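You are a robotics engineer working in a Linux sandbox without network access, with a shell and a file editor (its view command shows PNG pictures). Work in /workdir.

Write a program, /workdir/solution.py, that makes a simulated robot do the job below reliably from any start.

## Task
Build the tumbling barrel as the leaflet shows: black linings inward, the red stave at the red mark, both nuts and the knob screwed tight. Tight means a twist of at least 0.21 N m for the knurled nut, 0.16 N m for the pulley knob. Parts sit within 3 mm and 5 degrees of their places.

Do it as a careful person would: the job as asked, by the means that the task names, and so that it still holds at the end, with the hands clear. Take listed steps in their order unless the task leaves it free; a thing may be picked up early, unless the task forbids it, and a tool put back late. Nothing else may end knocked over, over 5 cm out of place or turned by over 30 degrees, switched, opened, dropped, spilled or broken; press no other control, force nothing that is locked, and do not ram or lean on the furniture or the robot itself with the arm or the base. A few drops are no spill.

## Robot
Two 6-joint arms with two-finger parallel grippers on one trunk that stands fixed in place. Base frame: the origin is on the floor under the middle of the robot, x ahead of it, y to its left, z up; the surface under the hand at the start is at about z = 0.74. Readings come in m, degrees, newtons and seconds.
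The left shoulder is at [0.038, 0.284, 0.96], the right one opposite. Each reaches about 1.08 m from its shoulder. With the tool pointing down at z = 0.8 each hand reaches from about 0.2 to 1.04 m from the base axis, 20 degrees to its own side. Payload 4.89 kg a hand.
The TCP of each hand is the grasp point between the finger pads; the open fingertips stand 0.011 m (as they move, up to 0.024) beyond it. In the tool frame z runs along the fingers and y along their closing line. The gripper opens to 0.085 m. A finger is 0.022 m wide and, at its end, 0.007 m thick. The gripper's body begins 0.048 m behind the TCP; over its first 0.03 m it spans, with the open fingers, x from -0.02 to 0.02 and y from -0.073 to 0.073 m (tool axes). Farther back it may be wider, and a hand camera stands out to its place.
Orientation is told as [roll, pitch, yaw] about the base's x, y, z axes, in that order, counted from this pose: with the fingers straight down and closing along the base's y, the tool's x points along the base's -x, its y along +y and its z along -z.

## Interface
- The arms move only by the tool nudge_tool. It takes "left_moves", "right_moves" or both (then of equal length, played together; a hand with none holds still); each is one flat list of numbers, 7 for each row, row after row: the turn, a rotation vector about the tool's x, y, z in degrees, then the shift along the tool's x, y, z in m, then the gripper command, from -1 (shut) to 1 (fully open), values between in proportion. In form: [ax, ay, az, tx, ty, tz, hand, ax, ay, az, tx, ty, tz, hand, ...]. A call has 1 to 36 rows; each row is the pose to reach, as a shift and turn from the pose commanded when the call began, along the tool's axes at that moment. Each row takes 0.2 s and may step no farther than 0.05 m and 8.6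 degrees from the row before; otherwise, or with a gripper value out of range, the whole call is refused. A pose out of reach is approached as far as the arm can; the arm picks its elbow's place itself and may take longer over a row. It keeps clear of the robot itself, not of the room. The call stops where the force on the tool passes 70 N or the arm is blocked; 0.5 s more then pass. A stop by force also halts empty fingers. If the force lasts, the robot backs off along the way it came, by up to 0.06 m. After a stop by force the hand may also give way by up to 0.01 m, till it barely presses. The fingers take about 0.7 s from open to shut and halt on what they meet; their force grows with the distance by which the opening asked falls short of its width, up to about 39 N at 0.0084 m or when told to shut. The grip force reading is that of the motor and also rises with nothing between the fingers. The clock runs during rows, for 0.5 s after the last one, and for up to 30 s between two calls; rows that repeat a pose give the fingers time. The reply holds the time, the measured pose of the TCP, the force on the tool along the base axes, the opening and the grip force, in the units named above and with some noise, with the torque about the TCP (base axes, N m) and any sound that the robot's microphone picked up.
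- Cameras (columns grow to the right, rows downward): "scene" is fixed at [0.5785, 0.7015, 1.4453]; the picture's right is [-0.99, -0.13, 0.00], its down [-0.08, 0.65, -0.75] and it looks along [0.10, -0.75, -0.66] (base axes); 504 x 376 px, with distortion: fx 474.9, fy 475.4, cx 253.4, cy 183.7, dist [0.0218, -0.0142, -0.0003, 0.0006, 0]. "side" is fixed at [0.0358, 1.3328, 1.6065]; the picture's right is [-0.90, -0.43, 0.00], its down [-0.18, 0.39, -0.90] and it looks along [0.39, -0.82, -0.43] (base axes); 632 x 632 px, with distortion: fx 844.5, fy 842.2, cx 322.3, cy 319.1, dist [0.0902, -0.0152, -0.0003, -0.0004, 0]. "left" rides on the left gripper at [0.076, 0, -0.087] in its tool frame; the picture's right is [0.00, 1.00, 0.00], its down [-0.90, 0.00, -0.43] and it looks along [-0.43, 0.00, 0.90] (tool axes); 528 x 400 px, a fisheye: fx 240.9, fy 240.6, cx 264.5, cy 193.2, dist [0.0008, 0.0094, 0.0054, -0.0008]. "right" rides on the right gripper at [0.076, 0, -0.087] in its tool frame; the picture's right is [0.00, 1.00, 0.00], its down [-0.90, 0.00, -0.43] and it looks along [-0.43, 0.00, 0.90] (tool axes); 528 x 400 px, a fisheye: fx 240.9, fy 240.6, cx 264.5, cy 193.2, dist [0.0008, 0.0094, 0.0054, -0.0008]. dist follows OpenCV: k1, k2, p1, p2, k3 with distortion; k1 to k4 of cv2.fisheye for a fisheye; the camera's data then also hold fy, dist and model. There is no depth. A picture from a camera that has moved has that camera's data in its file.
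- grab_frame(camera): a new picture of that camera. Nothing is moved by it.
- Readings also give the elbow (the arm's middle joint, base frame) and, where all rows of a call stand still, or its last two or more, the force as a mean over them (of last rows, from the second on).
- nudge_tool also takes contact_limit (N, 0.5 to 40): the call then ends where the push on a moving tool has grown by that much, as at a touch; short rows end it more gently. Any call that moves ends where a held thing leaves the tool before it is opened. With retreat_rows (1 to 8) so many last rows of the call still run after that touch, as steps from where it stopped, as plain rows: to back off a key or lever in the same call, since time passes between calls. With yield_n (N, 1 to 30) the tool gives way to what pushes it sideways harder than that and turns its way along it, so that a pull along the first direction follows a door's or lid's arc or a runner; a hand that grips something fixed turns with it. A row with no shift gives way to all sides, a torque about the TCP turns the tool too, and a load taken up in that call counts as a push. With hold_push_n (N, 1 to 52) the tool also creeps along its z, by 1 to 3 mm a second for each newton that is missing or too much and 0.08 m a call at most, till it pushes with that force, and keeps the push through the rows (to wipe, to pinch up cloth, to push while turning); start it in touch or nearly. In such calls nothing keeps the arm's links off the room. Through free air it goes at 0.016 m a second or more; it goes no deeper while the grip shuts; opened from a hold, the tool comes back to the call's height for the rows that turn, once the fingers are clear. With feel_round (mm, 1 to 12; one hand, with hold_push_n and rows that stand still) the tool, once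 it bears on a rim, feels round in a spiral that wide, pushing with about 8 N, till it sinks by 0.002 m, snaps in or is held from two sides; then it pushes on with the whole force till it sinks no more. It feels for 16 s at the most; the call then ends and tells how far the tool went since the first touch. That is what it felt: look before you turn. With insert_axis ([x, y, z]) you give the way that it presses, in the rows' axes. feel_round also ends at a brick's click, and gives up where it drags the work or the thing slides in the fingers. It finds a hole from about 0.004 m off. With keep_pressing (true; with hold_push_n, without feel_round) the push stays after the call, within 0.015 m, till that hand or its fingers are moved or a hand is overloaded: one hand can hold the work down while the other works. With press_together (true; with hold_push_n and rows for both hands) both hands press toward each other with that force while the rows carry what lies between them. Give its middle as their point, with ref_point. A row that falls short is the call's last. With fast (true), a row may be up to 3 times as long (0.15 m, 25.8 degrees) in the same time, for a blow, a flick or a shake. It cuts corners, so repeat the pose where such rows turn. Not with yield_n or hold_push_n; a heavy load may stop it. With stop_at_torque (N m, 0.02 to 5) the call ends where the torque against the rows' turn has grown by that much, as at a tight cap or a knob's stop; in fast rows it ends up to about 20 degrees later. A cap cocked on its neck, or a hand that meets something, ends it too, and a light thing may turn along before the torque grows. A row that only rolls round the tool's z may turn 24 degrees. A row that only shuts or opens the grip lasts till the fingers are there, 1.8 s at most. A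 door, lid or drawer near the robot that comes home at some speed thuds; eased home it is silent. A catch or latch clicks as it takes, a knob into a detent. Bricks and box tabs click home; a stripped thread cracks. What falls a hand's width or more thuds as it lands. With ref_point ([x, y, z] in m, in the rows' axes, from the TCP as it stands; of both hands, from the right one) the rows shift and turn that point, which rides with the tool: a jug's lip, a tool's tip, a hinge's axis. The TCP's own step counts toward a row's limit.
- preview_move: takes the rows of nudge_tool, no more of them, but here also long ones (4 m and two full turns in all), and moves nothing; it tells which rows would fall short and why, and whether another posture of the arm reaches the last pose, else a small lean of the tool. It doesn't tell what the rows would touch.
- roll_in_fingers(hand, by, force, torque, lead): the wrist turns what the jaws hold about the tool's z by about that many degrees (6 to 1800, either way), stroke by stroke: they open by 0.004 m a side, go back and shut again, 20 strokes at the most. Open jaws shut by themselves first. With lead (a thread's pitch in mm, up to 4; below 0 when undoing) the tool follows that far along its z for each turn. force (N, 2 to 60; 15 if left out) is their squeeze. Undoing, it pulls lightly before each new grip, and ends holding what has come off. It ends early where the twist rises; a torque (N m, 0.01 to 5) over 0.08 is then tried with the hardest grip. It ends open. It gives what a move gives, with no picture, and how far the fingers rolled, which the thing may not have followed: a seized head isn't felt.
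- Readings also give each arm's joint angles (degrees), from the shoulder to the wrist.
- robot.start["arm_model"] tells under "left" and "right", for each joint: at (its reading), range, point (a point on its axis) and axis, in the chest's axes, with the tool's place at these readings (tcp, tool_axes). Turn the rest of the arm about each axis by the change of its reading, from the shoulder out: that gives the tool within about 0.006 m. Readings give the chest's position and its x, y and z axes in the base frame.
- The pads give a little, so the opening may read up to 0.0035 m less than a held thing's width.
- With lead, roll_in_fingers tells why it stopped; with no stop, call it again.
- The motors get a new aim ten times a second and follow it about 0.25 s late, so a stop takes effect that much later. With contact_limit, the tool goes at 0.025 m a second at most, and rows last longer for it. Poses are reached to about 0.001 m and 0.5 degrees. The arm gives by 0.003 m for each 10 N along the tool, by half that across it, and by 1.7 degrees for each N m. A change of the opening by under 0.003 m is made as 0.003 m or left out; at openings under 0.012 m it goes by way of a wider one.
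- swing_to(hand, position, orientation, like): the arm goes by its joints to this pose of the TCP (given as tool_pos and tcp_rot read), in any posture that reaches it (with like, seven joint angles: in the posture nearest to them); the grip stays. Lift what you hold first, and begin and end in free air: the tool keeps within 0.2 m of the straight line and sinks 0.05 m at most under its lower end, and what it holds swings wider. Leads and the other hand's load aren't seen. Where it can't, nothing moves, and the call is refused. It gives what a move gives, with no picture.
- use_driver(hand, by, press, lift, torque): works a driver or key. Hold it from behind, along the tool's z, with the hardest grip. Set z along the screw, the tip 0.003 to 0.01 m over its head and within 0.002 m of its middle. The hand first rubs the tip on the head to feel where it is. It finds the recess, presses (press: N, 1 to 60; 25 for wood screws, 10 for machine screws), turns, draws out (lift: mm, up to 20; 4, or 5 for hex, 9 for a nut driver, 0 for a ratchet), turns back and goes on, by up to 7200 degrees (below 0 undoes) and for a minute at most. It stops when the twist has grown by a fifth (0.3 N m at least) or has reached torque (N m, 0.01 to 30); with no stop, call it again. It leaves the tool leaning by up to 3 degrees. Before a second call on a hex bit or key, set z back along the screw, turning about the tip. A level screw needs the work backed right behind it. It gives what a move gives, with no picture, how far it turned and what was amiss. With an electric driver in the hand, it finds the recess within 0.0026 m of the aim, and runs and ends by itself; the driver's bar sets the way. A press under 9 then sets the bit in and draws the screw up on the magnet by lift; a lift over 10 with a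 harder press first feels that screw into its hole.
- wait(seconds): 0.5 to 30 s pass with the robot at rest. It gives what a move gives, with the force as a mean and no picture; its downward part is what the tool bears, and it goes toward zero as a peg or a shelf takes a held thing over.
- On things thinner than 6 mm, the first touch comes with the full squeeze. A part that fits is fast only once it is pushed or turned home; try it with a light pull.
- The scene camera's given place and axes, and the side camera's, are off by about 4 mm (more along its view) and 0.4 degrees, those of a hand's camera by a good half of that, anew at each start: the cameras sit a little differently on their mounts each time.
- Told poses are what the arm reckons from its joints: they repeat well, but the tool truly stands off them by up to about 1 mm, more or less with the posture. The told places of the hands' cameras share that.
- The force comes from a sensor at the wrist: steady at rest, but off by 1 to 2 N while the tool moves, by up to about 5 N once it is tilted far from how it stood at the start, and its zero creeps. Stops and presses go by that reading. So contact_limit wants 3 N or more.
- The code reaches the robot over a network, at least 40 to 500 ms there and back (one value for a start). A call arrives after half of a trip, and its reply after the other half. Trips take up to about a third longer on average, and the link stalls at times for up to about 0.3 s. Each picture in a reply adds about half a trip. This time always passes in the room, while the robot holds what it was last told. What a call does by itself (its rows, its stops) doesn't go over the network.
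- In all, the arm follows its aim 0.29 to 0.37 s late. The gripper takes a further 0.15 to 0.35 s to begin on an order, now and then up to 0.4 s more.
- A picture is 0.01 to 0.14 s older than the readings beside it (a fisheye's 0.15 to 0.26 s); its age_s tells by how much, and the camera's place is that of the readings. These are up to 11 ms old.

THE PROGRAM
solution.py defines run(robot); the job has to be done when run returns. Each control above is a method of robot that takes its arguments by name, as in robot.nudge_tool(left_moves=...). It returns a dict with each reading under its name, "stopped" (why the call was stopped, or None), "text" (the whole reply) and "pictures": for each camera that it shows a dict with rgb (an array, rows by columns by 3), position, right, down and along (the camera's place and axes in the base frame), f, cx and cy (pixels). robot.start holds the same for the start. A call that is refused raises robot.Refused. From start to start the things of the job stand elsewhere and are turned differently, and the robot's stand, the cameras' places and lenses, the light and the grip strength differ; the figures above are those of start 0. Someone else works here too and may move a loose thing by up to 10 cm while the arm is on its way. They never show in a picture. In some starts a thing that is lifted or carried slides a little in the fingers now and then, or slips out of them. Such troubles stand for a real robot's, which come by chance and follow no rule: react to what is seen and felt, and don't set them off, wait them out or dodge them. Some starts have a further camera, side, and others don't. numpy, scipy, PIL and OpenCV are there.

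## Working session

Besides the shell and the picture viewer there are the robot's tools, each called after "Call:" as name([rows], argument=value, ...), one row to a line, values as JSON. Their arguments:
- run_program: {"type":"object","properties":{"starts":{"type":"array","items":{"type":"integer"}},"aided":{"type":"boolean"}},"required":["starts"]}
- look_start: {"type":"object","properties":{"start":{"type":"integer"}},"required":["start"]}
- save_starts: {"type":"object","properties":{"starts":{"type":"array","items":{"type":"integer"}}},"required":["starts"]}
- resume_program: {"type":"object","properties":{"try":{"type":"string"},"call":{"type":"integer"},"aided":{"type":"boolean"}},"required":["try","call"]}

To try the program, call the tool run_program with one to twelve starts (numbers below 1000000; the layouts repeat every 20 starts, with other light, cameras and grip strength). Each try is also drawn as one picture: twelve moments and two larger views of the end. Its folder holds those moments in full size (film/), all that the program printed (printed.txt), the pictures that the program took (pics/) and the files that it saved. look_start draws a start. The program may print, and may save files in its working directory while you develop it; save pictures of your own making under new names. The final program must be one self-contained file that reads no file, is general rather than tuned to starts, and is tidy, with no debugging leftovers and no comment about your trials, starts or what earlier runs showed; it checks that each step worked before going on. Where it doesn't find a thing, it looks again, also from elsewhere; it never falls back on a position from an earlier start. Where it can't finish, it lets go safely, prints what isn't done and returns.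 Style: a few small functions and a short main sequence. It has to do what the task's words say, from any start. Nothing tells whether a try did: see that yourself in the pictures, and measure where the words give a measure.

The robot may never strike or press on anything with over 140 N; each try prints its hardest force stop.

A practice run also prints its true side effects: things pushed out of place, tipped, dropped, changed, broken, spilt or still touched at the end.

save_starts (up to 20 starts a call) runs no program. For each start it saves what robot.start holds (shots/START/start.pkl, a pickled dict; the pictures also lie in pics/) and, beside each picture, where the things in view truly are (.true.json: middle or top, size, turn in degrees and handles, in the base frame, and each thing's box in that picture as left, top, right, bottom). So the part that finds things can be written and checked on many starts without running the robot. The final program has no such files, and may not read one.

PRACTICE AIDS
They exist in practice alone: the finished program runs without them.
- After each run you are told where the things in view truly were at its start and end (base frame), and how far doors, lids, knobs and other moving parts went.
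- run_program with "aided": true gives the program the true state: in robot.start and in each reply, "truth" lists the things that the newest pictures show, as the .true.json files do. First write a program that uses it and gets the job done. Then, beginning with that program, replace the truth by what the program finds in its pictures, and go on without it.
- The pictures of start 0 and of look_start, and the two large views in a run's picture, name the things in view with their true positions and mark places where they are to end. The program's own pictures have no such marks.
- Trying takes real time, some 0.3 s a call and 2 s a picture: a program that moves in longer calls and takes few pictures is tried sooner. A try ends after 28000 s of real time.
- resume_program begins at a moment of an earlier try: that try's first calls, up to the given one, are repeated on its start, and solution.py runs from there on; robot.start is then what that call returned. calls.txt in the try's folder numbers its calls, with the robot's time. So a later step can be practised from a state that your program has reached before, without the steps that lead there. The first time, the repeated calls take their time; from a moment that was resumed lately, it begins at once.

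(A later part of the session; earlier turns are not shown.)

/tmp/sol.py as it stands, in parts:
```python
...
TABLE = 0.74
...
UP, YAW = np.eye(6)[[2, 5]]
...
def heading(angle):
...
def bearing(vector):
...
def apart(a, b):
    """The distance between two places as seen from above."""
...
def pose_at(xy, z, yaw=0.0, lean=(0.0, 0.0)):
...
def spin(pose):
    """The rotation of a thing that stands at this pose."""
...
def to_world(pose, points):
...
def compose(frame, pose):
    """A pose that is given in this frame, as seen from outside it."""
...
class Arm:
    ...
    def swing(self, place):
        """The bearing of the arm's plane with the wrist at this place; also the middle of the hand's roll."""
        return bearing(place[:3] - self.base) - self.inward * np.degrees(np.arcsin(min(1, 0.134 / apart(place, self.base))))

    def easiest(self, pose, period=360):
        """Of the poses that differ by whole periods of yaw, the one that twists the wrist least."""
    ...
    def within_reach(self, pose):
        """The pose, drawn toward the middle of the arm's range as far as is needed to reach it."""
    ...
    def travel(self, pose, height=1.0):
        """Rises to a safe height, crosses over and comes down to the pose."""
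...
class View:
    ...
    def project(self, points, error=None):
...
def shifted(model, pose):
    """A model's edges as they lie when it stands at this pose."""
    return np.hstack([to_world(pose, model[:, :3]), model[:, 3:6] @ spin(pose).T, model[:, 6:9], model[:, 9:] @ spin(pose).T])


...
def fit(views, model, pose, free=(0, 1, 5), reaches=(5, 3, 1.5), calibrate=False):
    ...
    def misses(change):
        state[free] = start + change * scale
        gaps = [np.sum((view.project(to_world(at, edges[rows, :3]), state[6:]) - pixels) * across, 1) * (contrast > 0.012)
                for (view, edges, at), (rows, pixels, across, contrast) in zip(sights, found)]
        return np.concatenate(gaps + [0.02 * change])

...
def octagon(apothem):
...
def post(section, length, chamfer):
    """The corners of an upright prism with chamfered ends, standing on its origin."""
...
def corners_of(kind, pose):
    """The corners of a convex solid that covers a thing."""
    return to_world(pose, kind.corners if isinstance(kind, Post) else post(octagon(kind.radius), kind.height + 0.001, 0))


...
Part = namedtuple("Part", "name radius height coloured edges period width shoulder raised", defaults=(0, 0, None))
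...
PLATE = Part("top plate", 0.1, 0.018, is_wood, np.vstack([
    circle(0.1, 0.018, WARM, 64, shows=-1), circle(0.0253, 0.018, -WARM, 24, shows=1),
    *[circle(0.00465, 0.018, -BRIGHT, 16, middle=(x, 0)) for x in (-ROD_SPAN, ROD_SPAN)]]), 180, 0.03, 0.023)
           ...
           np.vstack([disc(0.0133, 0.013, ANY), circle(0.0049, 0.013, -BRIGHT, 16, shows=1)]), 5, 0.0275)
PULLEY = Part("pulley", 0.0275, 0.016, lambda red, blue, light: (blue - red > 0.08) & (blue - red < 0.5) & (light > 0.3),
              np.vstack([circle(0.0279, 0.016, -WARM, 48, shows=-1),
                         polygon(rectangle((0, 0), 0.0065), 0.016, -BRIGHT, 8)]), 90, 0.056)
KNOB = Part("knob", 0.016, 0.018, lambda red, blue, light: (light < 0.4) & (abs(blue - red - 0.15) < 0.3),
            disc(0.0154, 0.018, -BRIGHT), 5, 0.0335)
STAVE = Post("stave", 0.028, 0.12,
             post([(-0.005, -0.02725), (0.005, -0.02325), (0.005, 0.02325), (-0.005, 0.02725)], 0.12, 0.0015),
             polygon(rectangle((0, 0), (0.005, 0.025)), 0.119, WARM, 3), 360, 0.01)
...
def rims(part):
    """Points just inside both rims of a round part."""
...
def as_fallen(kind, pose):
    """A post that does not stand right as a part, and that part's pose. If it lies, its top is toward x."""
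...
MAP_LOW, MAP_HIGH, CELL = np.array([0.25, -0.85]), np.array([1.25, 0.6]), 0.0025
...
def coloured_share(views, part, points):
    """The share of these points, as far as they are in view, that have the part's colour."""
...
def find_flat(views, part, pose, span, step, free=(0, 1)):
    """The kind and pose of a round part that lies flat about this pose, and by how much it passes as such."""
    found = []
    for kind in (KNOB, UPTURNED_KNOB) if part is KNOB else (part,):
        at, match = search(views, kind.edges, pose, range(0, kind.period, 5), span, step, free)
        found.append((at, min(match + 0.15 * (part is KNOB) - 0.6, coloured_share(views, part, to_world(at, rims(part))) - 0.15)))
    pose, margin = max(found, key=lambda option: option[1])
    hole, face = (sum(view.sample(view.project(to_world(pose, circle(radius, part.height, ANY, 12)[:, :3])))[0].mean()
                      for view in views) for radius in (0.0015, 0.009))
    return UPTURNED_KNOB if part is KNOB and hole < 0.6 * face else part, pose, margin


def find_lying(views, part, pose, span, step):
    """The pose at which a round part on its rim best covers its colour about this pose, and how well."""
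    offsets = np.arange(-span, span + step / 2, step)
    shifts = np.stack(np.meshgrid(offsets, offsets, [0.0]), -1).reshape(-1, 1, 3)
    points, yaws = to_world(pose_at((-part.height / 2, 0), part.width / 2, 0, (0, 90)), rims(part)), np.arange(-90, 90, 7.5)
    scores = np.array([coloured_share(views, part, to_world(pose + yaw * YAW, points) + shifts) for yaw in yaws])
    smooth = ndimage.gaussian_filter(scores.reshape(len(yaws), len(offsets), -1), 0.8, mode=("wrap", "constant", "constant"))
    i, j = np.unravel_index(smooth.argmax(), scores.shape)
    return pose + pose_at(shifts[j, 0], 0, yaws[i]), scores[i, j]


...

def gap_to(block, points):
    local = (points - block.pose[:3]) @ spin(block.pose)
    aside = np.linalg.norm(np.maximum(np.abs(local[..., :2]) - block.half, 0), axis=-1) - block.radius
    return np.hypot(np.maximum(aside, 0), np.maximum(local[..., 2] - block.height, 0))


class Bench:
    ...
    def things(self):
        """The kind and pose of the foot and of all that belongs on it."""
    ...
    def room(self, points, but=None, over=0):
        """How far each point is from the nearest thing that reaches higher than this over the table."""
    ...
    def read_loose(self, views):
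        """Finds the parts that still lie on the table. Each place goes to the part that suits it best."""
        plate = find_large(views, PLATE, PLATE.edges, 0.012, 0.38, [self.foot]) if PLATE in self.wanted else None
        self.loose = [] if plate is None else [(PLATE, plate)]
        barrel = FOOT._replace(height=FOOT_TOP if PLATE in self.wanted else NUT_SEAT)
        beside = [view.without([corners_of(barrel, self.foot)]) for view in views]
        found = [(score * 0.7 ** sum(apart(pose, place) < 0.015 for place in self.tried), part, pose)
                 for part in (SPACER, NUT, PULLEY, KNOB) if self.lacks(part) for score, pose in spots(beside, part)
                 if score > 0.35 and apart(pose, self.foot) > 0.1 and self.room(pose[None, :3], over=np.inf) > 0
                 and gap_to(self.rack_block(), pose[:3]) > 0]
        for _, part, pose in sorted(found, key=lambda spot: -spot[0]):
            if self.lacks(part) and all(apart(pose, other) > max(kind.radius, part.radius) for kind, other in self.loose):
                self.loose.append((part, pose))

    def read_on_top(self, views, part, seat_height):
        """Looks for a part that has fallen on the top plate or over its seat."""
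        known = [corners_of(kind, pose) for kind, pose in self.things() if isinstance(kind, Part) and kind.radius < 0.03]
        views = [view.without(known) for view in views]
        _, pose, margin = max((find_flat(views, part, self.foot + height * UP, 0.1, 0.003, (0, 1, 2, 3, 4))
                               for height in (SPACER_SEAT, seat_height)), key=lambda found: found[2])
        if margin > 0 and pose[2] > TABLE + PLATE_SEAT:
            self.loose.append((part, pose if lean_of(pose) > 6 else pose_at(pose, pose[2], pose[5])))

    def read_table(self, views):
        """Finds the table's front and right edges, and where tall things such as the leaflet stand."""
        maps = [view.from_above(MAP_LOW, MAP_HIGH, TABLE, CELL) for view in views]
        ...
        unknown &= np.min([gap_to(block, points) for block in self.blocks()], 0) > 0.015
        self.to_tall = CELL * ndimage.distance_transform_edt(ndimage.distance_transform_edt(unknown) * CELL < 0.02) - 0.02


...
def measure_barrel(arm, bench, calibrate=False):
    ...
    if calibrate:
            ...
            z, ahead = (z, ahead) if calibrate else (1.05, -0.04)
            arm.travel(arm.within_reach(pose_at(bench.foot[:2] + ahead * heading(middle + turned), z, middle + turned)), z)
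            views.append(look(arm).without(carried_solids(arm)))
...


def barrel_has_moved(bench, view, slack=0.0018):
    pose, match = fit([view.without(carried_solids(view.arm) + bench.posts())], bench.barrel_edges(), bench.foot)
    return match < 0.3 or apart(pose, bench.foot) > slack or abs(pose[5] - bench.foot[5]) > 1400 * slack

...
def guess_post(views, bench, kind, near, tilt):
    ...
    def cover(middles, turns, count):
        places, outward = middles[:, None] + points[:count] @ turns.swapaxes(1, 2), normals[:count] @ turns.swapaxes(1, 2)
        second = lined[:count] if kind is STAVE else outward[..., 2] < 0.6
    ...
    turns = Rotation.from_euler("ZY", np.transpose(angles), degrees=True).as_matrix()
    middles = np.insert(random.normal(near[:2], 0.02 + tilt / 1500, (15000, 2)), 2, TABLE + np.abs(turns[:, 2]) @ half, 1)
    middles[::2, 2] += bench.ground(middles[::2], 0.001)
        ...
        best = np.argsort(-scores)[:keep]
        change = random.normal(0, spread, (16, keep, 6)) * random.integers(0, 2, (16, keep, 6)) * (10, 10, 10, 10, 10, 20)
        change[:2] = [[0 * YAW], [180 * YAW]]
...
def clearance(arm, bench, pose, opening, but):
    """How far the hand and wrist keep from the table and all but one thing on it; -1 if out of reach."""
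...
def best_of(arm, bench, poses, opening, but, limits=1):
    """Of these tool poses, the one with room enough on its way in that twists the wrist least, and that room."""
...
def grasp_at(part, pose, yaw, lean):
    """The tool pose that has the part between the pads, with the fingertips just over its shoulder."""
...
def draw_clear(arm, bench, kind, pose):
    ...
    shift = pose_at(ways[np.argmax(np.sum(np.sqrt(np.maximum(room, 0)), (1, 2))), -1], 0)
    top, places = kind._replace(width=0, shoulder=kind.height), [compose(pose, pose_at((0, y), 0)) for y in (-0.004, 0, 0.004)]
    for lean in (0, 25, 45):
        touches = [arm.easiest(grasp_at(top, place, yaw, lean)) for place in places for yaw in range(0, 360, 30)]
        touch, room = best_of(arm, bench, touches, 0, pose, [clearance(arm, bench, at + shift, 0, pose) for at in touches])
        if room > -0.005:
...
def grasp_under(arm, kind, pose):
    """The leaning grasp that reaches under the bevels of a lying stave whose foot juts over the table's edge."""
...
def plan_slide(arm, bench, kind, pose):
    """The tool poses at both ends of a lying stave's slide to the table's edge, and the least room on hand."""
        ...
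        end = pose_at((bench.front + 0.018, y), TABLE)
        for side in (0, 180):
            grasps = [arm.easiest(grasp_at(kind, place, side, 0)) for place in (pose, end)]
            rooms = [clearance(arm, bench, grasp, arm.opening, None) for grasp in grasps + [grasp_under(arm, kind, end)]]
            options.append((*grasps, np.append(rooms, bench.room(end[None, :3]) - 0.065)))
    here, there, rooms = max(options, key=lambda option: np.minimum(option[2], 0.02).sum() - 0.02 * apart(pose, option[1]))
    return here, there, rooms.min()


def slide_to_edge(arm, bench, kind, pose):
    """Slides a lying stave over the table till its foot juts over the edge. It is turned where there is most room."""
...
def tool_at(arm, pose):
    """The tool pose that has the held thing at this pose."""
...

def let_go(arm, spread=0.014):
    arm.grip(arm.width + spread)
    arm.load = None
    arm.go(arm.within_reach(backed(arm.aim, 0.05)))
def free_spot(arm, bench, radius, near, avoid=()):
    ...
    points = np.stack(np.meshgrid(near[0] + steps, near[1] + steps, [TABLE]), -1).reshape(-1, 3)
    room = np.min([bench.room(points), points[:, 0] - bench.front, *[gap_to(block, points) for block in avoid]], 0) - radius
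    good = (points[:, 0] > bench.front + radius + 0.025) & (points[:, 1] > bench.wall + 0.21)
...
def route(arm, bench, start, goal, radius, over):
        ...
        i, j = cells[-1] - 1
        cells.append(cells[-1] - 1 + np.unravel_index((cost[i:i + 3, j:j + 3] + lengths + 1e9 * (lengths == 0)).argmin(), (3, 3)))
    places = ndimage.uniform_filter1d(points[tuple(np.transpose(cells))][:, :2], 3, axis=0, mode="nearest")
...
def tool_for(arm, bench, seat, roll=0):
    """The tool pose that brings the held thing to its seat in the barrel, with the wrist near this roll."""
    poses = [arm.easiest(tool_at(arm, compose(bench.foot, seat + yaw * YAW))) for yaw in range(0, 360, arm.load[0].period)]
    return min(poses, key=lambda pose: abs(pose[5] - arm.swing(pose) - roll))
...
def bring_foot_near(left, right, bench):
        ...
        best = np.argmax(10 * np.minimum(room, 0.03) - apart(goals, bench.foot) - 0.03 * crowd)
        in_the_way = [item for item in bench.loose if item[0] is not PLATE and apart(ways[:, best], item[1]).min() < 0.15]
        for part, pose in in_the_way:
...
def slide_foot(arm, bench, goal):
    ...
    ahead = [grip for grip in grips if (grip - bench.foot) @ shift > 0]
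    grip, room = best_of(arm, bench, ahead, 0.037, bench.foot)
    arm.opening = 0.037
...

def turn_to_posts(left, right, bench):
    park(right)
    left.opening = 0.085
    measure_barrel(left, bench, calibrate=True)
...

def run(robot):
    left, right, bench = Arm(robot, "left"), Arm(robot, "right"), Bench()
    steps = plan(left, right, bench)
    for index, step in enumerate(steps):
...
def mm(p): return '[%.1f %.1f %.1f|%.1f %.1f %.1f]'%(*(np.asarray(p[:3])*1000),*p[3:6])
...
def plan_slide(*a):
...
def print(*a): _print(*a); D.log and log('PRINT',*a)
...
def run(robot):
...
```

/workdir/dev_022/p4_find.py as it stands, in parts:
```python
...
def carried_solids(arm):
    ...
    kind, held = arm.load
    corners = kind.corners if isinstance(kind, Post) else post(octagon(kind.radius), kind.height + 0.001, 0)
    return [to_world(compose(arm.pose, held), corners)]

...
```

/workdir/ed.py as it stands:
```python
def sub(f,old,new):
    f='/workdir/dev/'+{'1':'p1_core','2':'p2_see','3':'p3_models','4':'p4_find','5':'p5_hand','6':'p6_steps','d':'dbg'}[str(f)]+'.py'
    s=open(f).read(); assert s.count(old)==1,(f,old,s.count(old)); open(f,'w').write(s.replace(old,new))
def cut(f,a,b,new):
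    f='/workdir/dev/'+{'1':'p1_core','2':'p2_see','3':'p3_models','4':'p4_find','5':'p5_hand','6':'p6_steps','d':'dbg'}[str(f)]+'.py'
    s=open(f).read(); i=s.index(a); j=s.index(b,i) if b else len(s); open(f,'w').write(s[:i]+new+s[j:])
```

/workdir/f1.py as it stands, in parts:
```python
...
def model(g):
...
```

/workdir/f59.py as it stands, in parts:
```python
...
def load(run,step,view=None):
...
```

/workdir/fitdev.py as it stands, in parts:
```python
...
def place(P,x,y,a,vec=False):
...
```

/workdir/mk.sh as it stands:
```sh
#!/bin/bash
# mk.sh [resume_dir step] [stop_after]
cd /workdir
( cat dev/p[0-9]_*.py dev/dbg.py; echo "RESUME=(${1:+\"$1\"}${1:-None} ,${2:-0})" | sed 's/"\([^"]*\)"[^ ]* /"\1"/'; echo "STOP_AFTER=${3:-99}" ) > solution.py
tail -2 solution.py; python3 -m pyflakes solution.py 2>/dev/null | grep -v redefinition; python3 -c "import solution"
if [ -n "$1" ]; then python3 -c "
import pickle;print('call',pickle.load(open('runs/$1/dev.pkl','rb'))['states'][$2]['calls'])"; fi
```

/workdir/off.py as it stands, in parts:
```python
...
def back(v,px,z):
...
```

```bash
cd /workdir && python3 - <<'E'
from ed import *
sub(1,"        return bearing(place[:3] - self.base) - self.inward * np.degrees(np.arcsin(min(1, 0.134 / apart(place, self.base))))",
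"        aside = np.degrees(np.arcsin(min(1, 0.134 / apart(place, self.base))))\n        return bearing(place[:3] - self.base) - self.inward * aside")
sub(2,"    return np.hstack([to_world(pose, model[:, :3]), model[:, 3:6] @ spin(pose).T, model[:, 6:9], model[:, 9:] @ spin(pose).T])",
"    points, ways, colours, sides = np.split(model, 4, 1)\n    return np.hstack([to_world(pose, points), ways @ spin(pose).T, colours, sides @ spin(pose).T])")
sub(2,"        gaps = [np.sum((view.project(to_world(at, edges[rows, :3]), state[6:]) - pixels) * across, 1) * (contrast > 0.012)\n                for (view, edges, at), (rows, pixels, across, contrast) in zip(sights, found)]",
"        gaps = [np.sum((view.project(to_world(at, edges[rows, :3]), state[6:]) - pixels) * across, 1) * (peak > 0.012)\n                for (view, edges, at), (rows, pixels, across, peak) in zip(sights, found)]")
sub(3,"    return to_world(pose, kind.corners if isinstance(kind, Post) else post(octagon(kind.radius), kind.height + 0.001, 0))",
"    corners = kind.corners if isinstance(kind, Post) else post(octagon(kind.radius), kind.height + 0.001, 0)\n    return to_world(pose, corners)")
sub(3,'PULLEY = Part("pulley", 0.0275, 0.016, lambda','PULLEY = Part("pulley", 0.0275, 0.016,\n              lambda')
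sub(4,"        found.append((at, min(match + 0.15 * (part is KNOB) - 0.6, coloured_share(views, part, to_world(at, rims(part))) - 0.15)))",
"        coloured = coloured_share(views, part, to_world(at, rims(part)))\n        found.append((at, min(match + 0.15 * (part is KNOB) - 0.6, coloured - 0.15)))")
sub(4,"    points, yaws = to_world(pose_at((-part.height / 2, 0), part.width / 2, 0, (0, 90)), rims(part)), np.arange(-90, 90, 7.5)",
"    points = to_world(pose_at((-part.height / 2, 0), part.width / 2, 0, (0, 90)), rims(part))\n    yaws = np.arange(-90, 90, 7.5)")
sub(4,'-1), 0.8, mode=("wrap", "constant", "constant"))','-1), 0.8,\n                                     mode=("wrap", "constant", "constant"))')
sub(4,"all(apart(pose, other) > max(kind.radius, part.radius) for kind, other in self.loose):","all(apart(pose, at) > max(kind.radius, part.radius) for kind, at in self.loose):")
sub(4,"        known = [corners_of(kind, pose) for kind, pose in self.things() if isinstance(kind, Part) and kind.radius < 0.03]",
"        known = [corners_of(kind, at) for kind, at in self.things() if isinstance(kind, Part) and kind.radius < 0.03]")
sub(4,"        self.to_tall = CELL * ndimage.distance_transform_edt(ndimage.distance_transform_edt(unknown) * CELL < 0.02) - 0.02",
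"        cores = CELL * ndimage.distance_transform_edt(unknown) >= 0.02\n        self.to_tall = CELL * ndimage.distance_transform_edt(~cores) - 0.02")
sub(4,"            arm.travel(arm.within_reach(pose_at(bench.foot[:2] + ahead * heading(middle + turned), z, middle + turned)), z)",
"            yaw = middle + turned\n            arm.travel(arm.within_reach(pose_at(bench.foot[:2] + ahead * heading(yaw), z, yaw)), z)")
sub(4,"        places, outward = middles[:, None] + points[:count] @ turns.swapaxes(1, 2), normals[:count] @ turns.swapaxes(1, 2)",
"        places = middles[:, None] + points[:count] @ turns.swapaxes(1, 2)\n        outward = normals[:count] @ turns.swapaxes(1, 2)")
sub(4,"    middles = np.insert(random.normal(near[:2], 0.02 + tilt / 1500, (15000, 2)), 2, TABLE + np.abs(turns[:, 2]) @ half, 1)",
"    middles = random.normal(near[:2], 0.02 + tilt / 1500, (15000, 2))\n    middles = np.insert(middles, 2, TABLE + np.abs(turns[:, 2]) @ half, 1)")
sub(4,"        change = random.normal(0, spread, (16, keep, 6)) * random.integers(0, 2, (16, keep, 6)) * (10, 10, 10, 10, 10, 20)",
"        shape = 16, keep, 6\n        change = random.normal(0, spread, shape) * random.integers(0, 2, shape) * (10, 10, 10, 10, 10, 20)")
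sub(5,"    top, places = kind._replace(width=0, shoulder=kind.height), [compose(pose, pose_at((0, y), 0)) for y in (-0.004, 0, 0.004)]",
"    top = kind._replace(width=0, shoulder=kind.height)\n    places = [compose(pose, pose_at((0, y), 0)) for y in (-0.004, 0, 0.004)]")
sub(5,"        touch, room = best_of(arm, bench, touches, 0, pose, [clearance(arm, bench, at + shift, 0, pose) for at in touches])",
"        later = [clearance(arm, bench, touch + shift, 0, pose) for touch in touches]\n        touch, room = best_of(arm, bench, touches, 0, pose, later)")
cut(5,"        for side in (0, 180):\n            grasps = [arm.easiest(grasp_at(kind, place, side, 0))","def slide_to_edge",'''        for side in (0, 180):
            here, there = (arm.easiest(grasp_at(kind, place, side, 0)) for place in (pose, end))
            rooms = [clearance(arm, bench, at, arm.opening, None) for at in (here, there, grasp_under(arm, kind, end))]
            rooms.append(bench.room(end[None, :3])[0] - 0.065)
            options.append((np.minimum(rooms, 0.02).sum() - 0.02 * apart(pose, end), here, there, min(rooms)))
    return max(options, key=lambda option: option[0])[1:]


''')
sub(5,"    room = np.min([bench.room(points), points[:, 0] - bench.front, *[gap_to(block, points) for block in avoid]], 0) - radius",
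"    gaps = [gap_to(block, points) for block in avoid]\n    room = np.min([bench.room(points), points[:, 0] - bench.front, *gaps], 0) - radius")
sub(5,"        cells.append(cells[-1] - 1 + np.unravel_index((cost[i:i + 3, j:j + 3] + lengths + 1e9 * (lengths == 0)).argmin(), (3, 3)))",
"        around = cost[i:i + 3, j:j + 3] + lengths + 1e9 * (lengths == 0)\n        cells.append(cells[-1] - 1 + np.unravel_index(around.argmin(), (3, 3)))")
sub(5,"    poses = [arm.easiest(tool_at(arm, compose(bench.foot, seat + yaw * YAW))) for yaw in range(0, 360, arm.load[0].period)]",
"    seats = [compose(bench.foot, seat + yaw * YAW) for yaw in range(0, 360, arm.load[0].period)]\n    poses = [arm.easiest(tool_at(arm, place)) for place in seats]")
sub(6,"        in_the_way = [item for item in bench.loose if item[0] is not PLATE and apart(ways[:, best], item[1]).min() < 0.15]",
"        in_the_way = [(part, pose) for part, pose in bench.loose\n                      if part is not PLATE and apart(ways[:, best], pose).min() < 0.15]")
sub(6,"    grip, room = best_of(arm, bench, ahead","    grip, _ = best_of(arm, bench, ahead")
sub(6,"def turn_to_posts(left, right, bench):\n","def turn_to_posts(left, right, bench):\n    \"\"\"Makes way for the left hand, which then measures the barrel's foot and the staves for itself.\"\"\"\n")
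sub(4,"def barrel_has_moved(bench, view, slack=0.0018):\n","def barrel_has_moved(bench, view, slack=0.0018):\n    \"\"\"Whether this view fails to show the barrel where it is thought to be.\"\"\"\n")
sub(4,"def gap_to(block, points):\n","def gap_to(block, points):\n    \"\"\"How far each point is from a block: an upright box whose sides are rounded out by its radius.\"\"\"\n")
sub(5,"def let_go(arm, spread=0.014):\n","def let_go(arm, spread=0.014):\n    \"\"\"Opens the fingers by this much and draws them back.\"\"\"\n")
sub(6,"def run(robot):\n","def run(robot):\n    \"\"\"Builds the barrel step by step.\"\"\"\n")
E
awk 'length>120{print FILENAME":"FNR": "$0}' dev/p[0-9]_*.py; ./mk.sh; cp solution.py /tmp/sol.py; cat > f60.py <<'E'
from f59 import *
P,b,(L,R)=load('054_start54',11,93); L.opening=.072
k,p=as_fallen(STAVE,np.array([.527,.1829,.745,22.7,87.1,-194.6])); print([mm(x) if np.ndim(x) else x for x in plan_slide(L,b,k,p)])
E
python3 f60.py; diff <(cat dev_065/p[0-9]_*.py) <(cat dev/p[0-9]_*.py) | grep -c '^[<>]'
```

```text
RESUME=(None ,0)
STOP_AFTER=99
['[585.1 167.8 761.5|0.0 0.0 -14.6]', '[560.5 160.0 761.5|0.0 0.0 -0.0]', np.float64(0.03185396672266108)]
79
```

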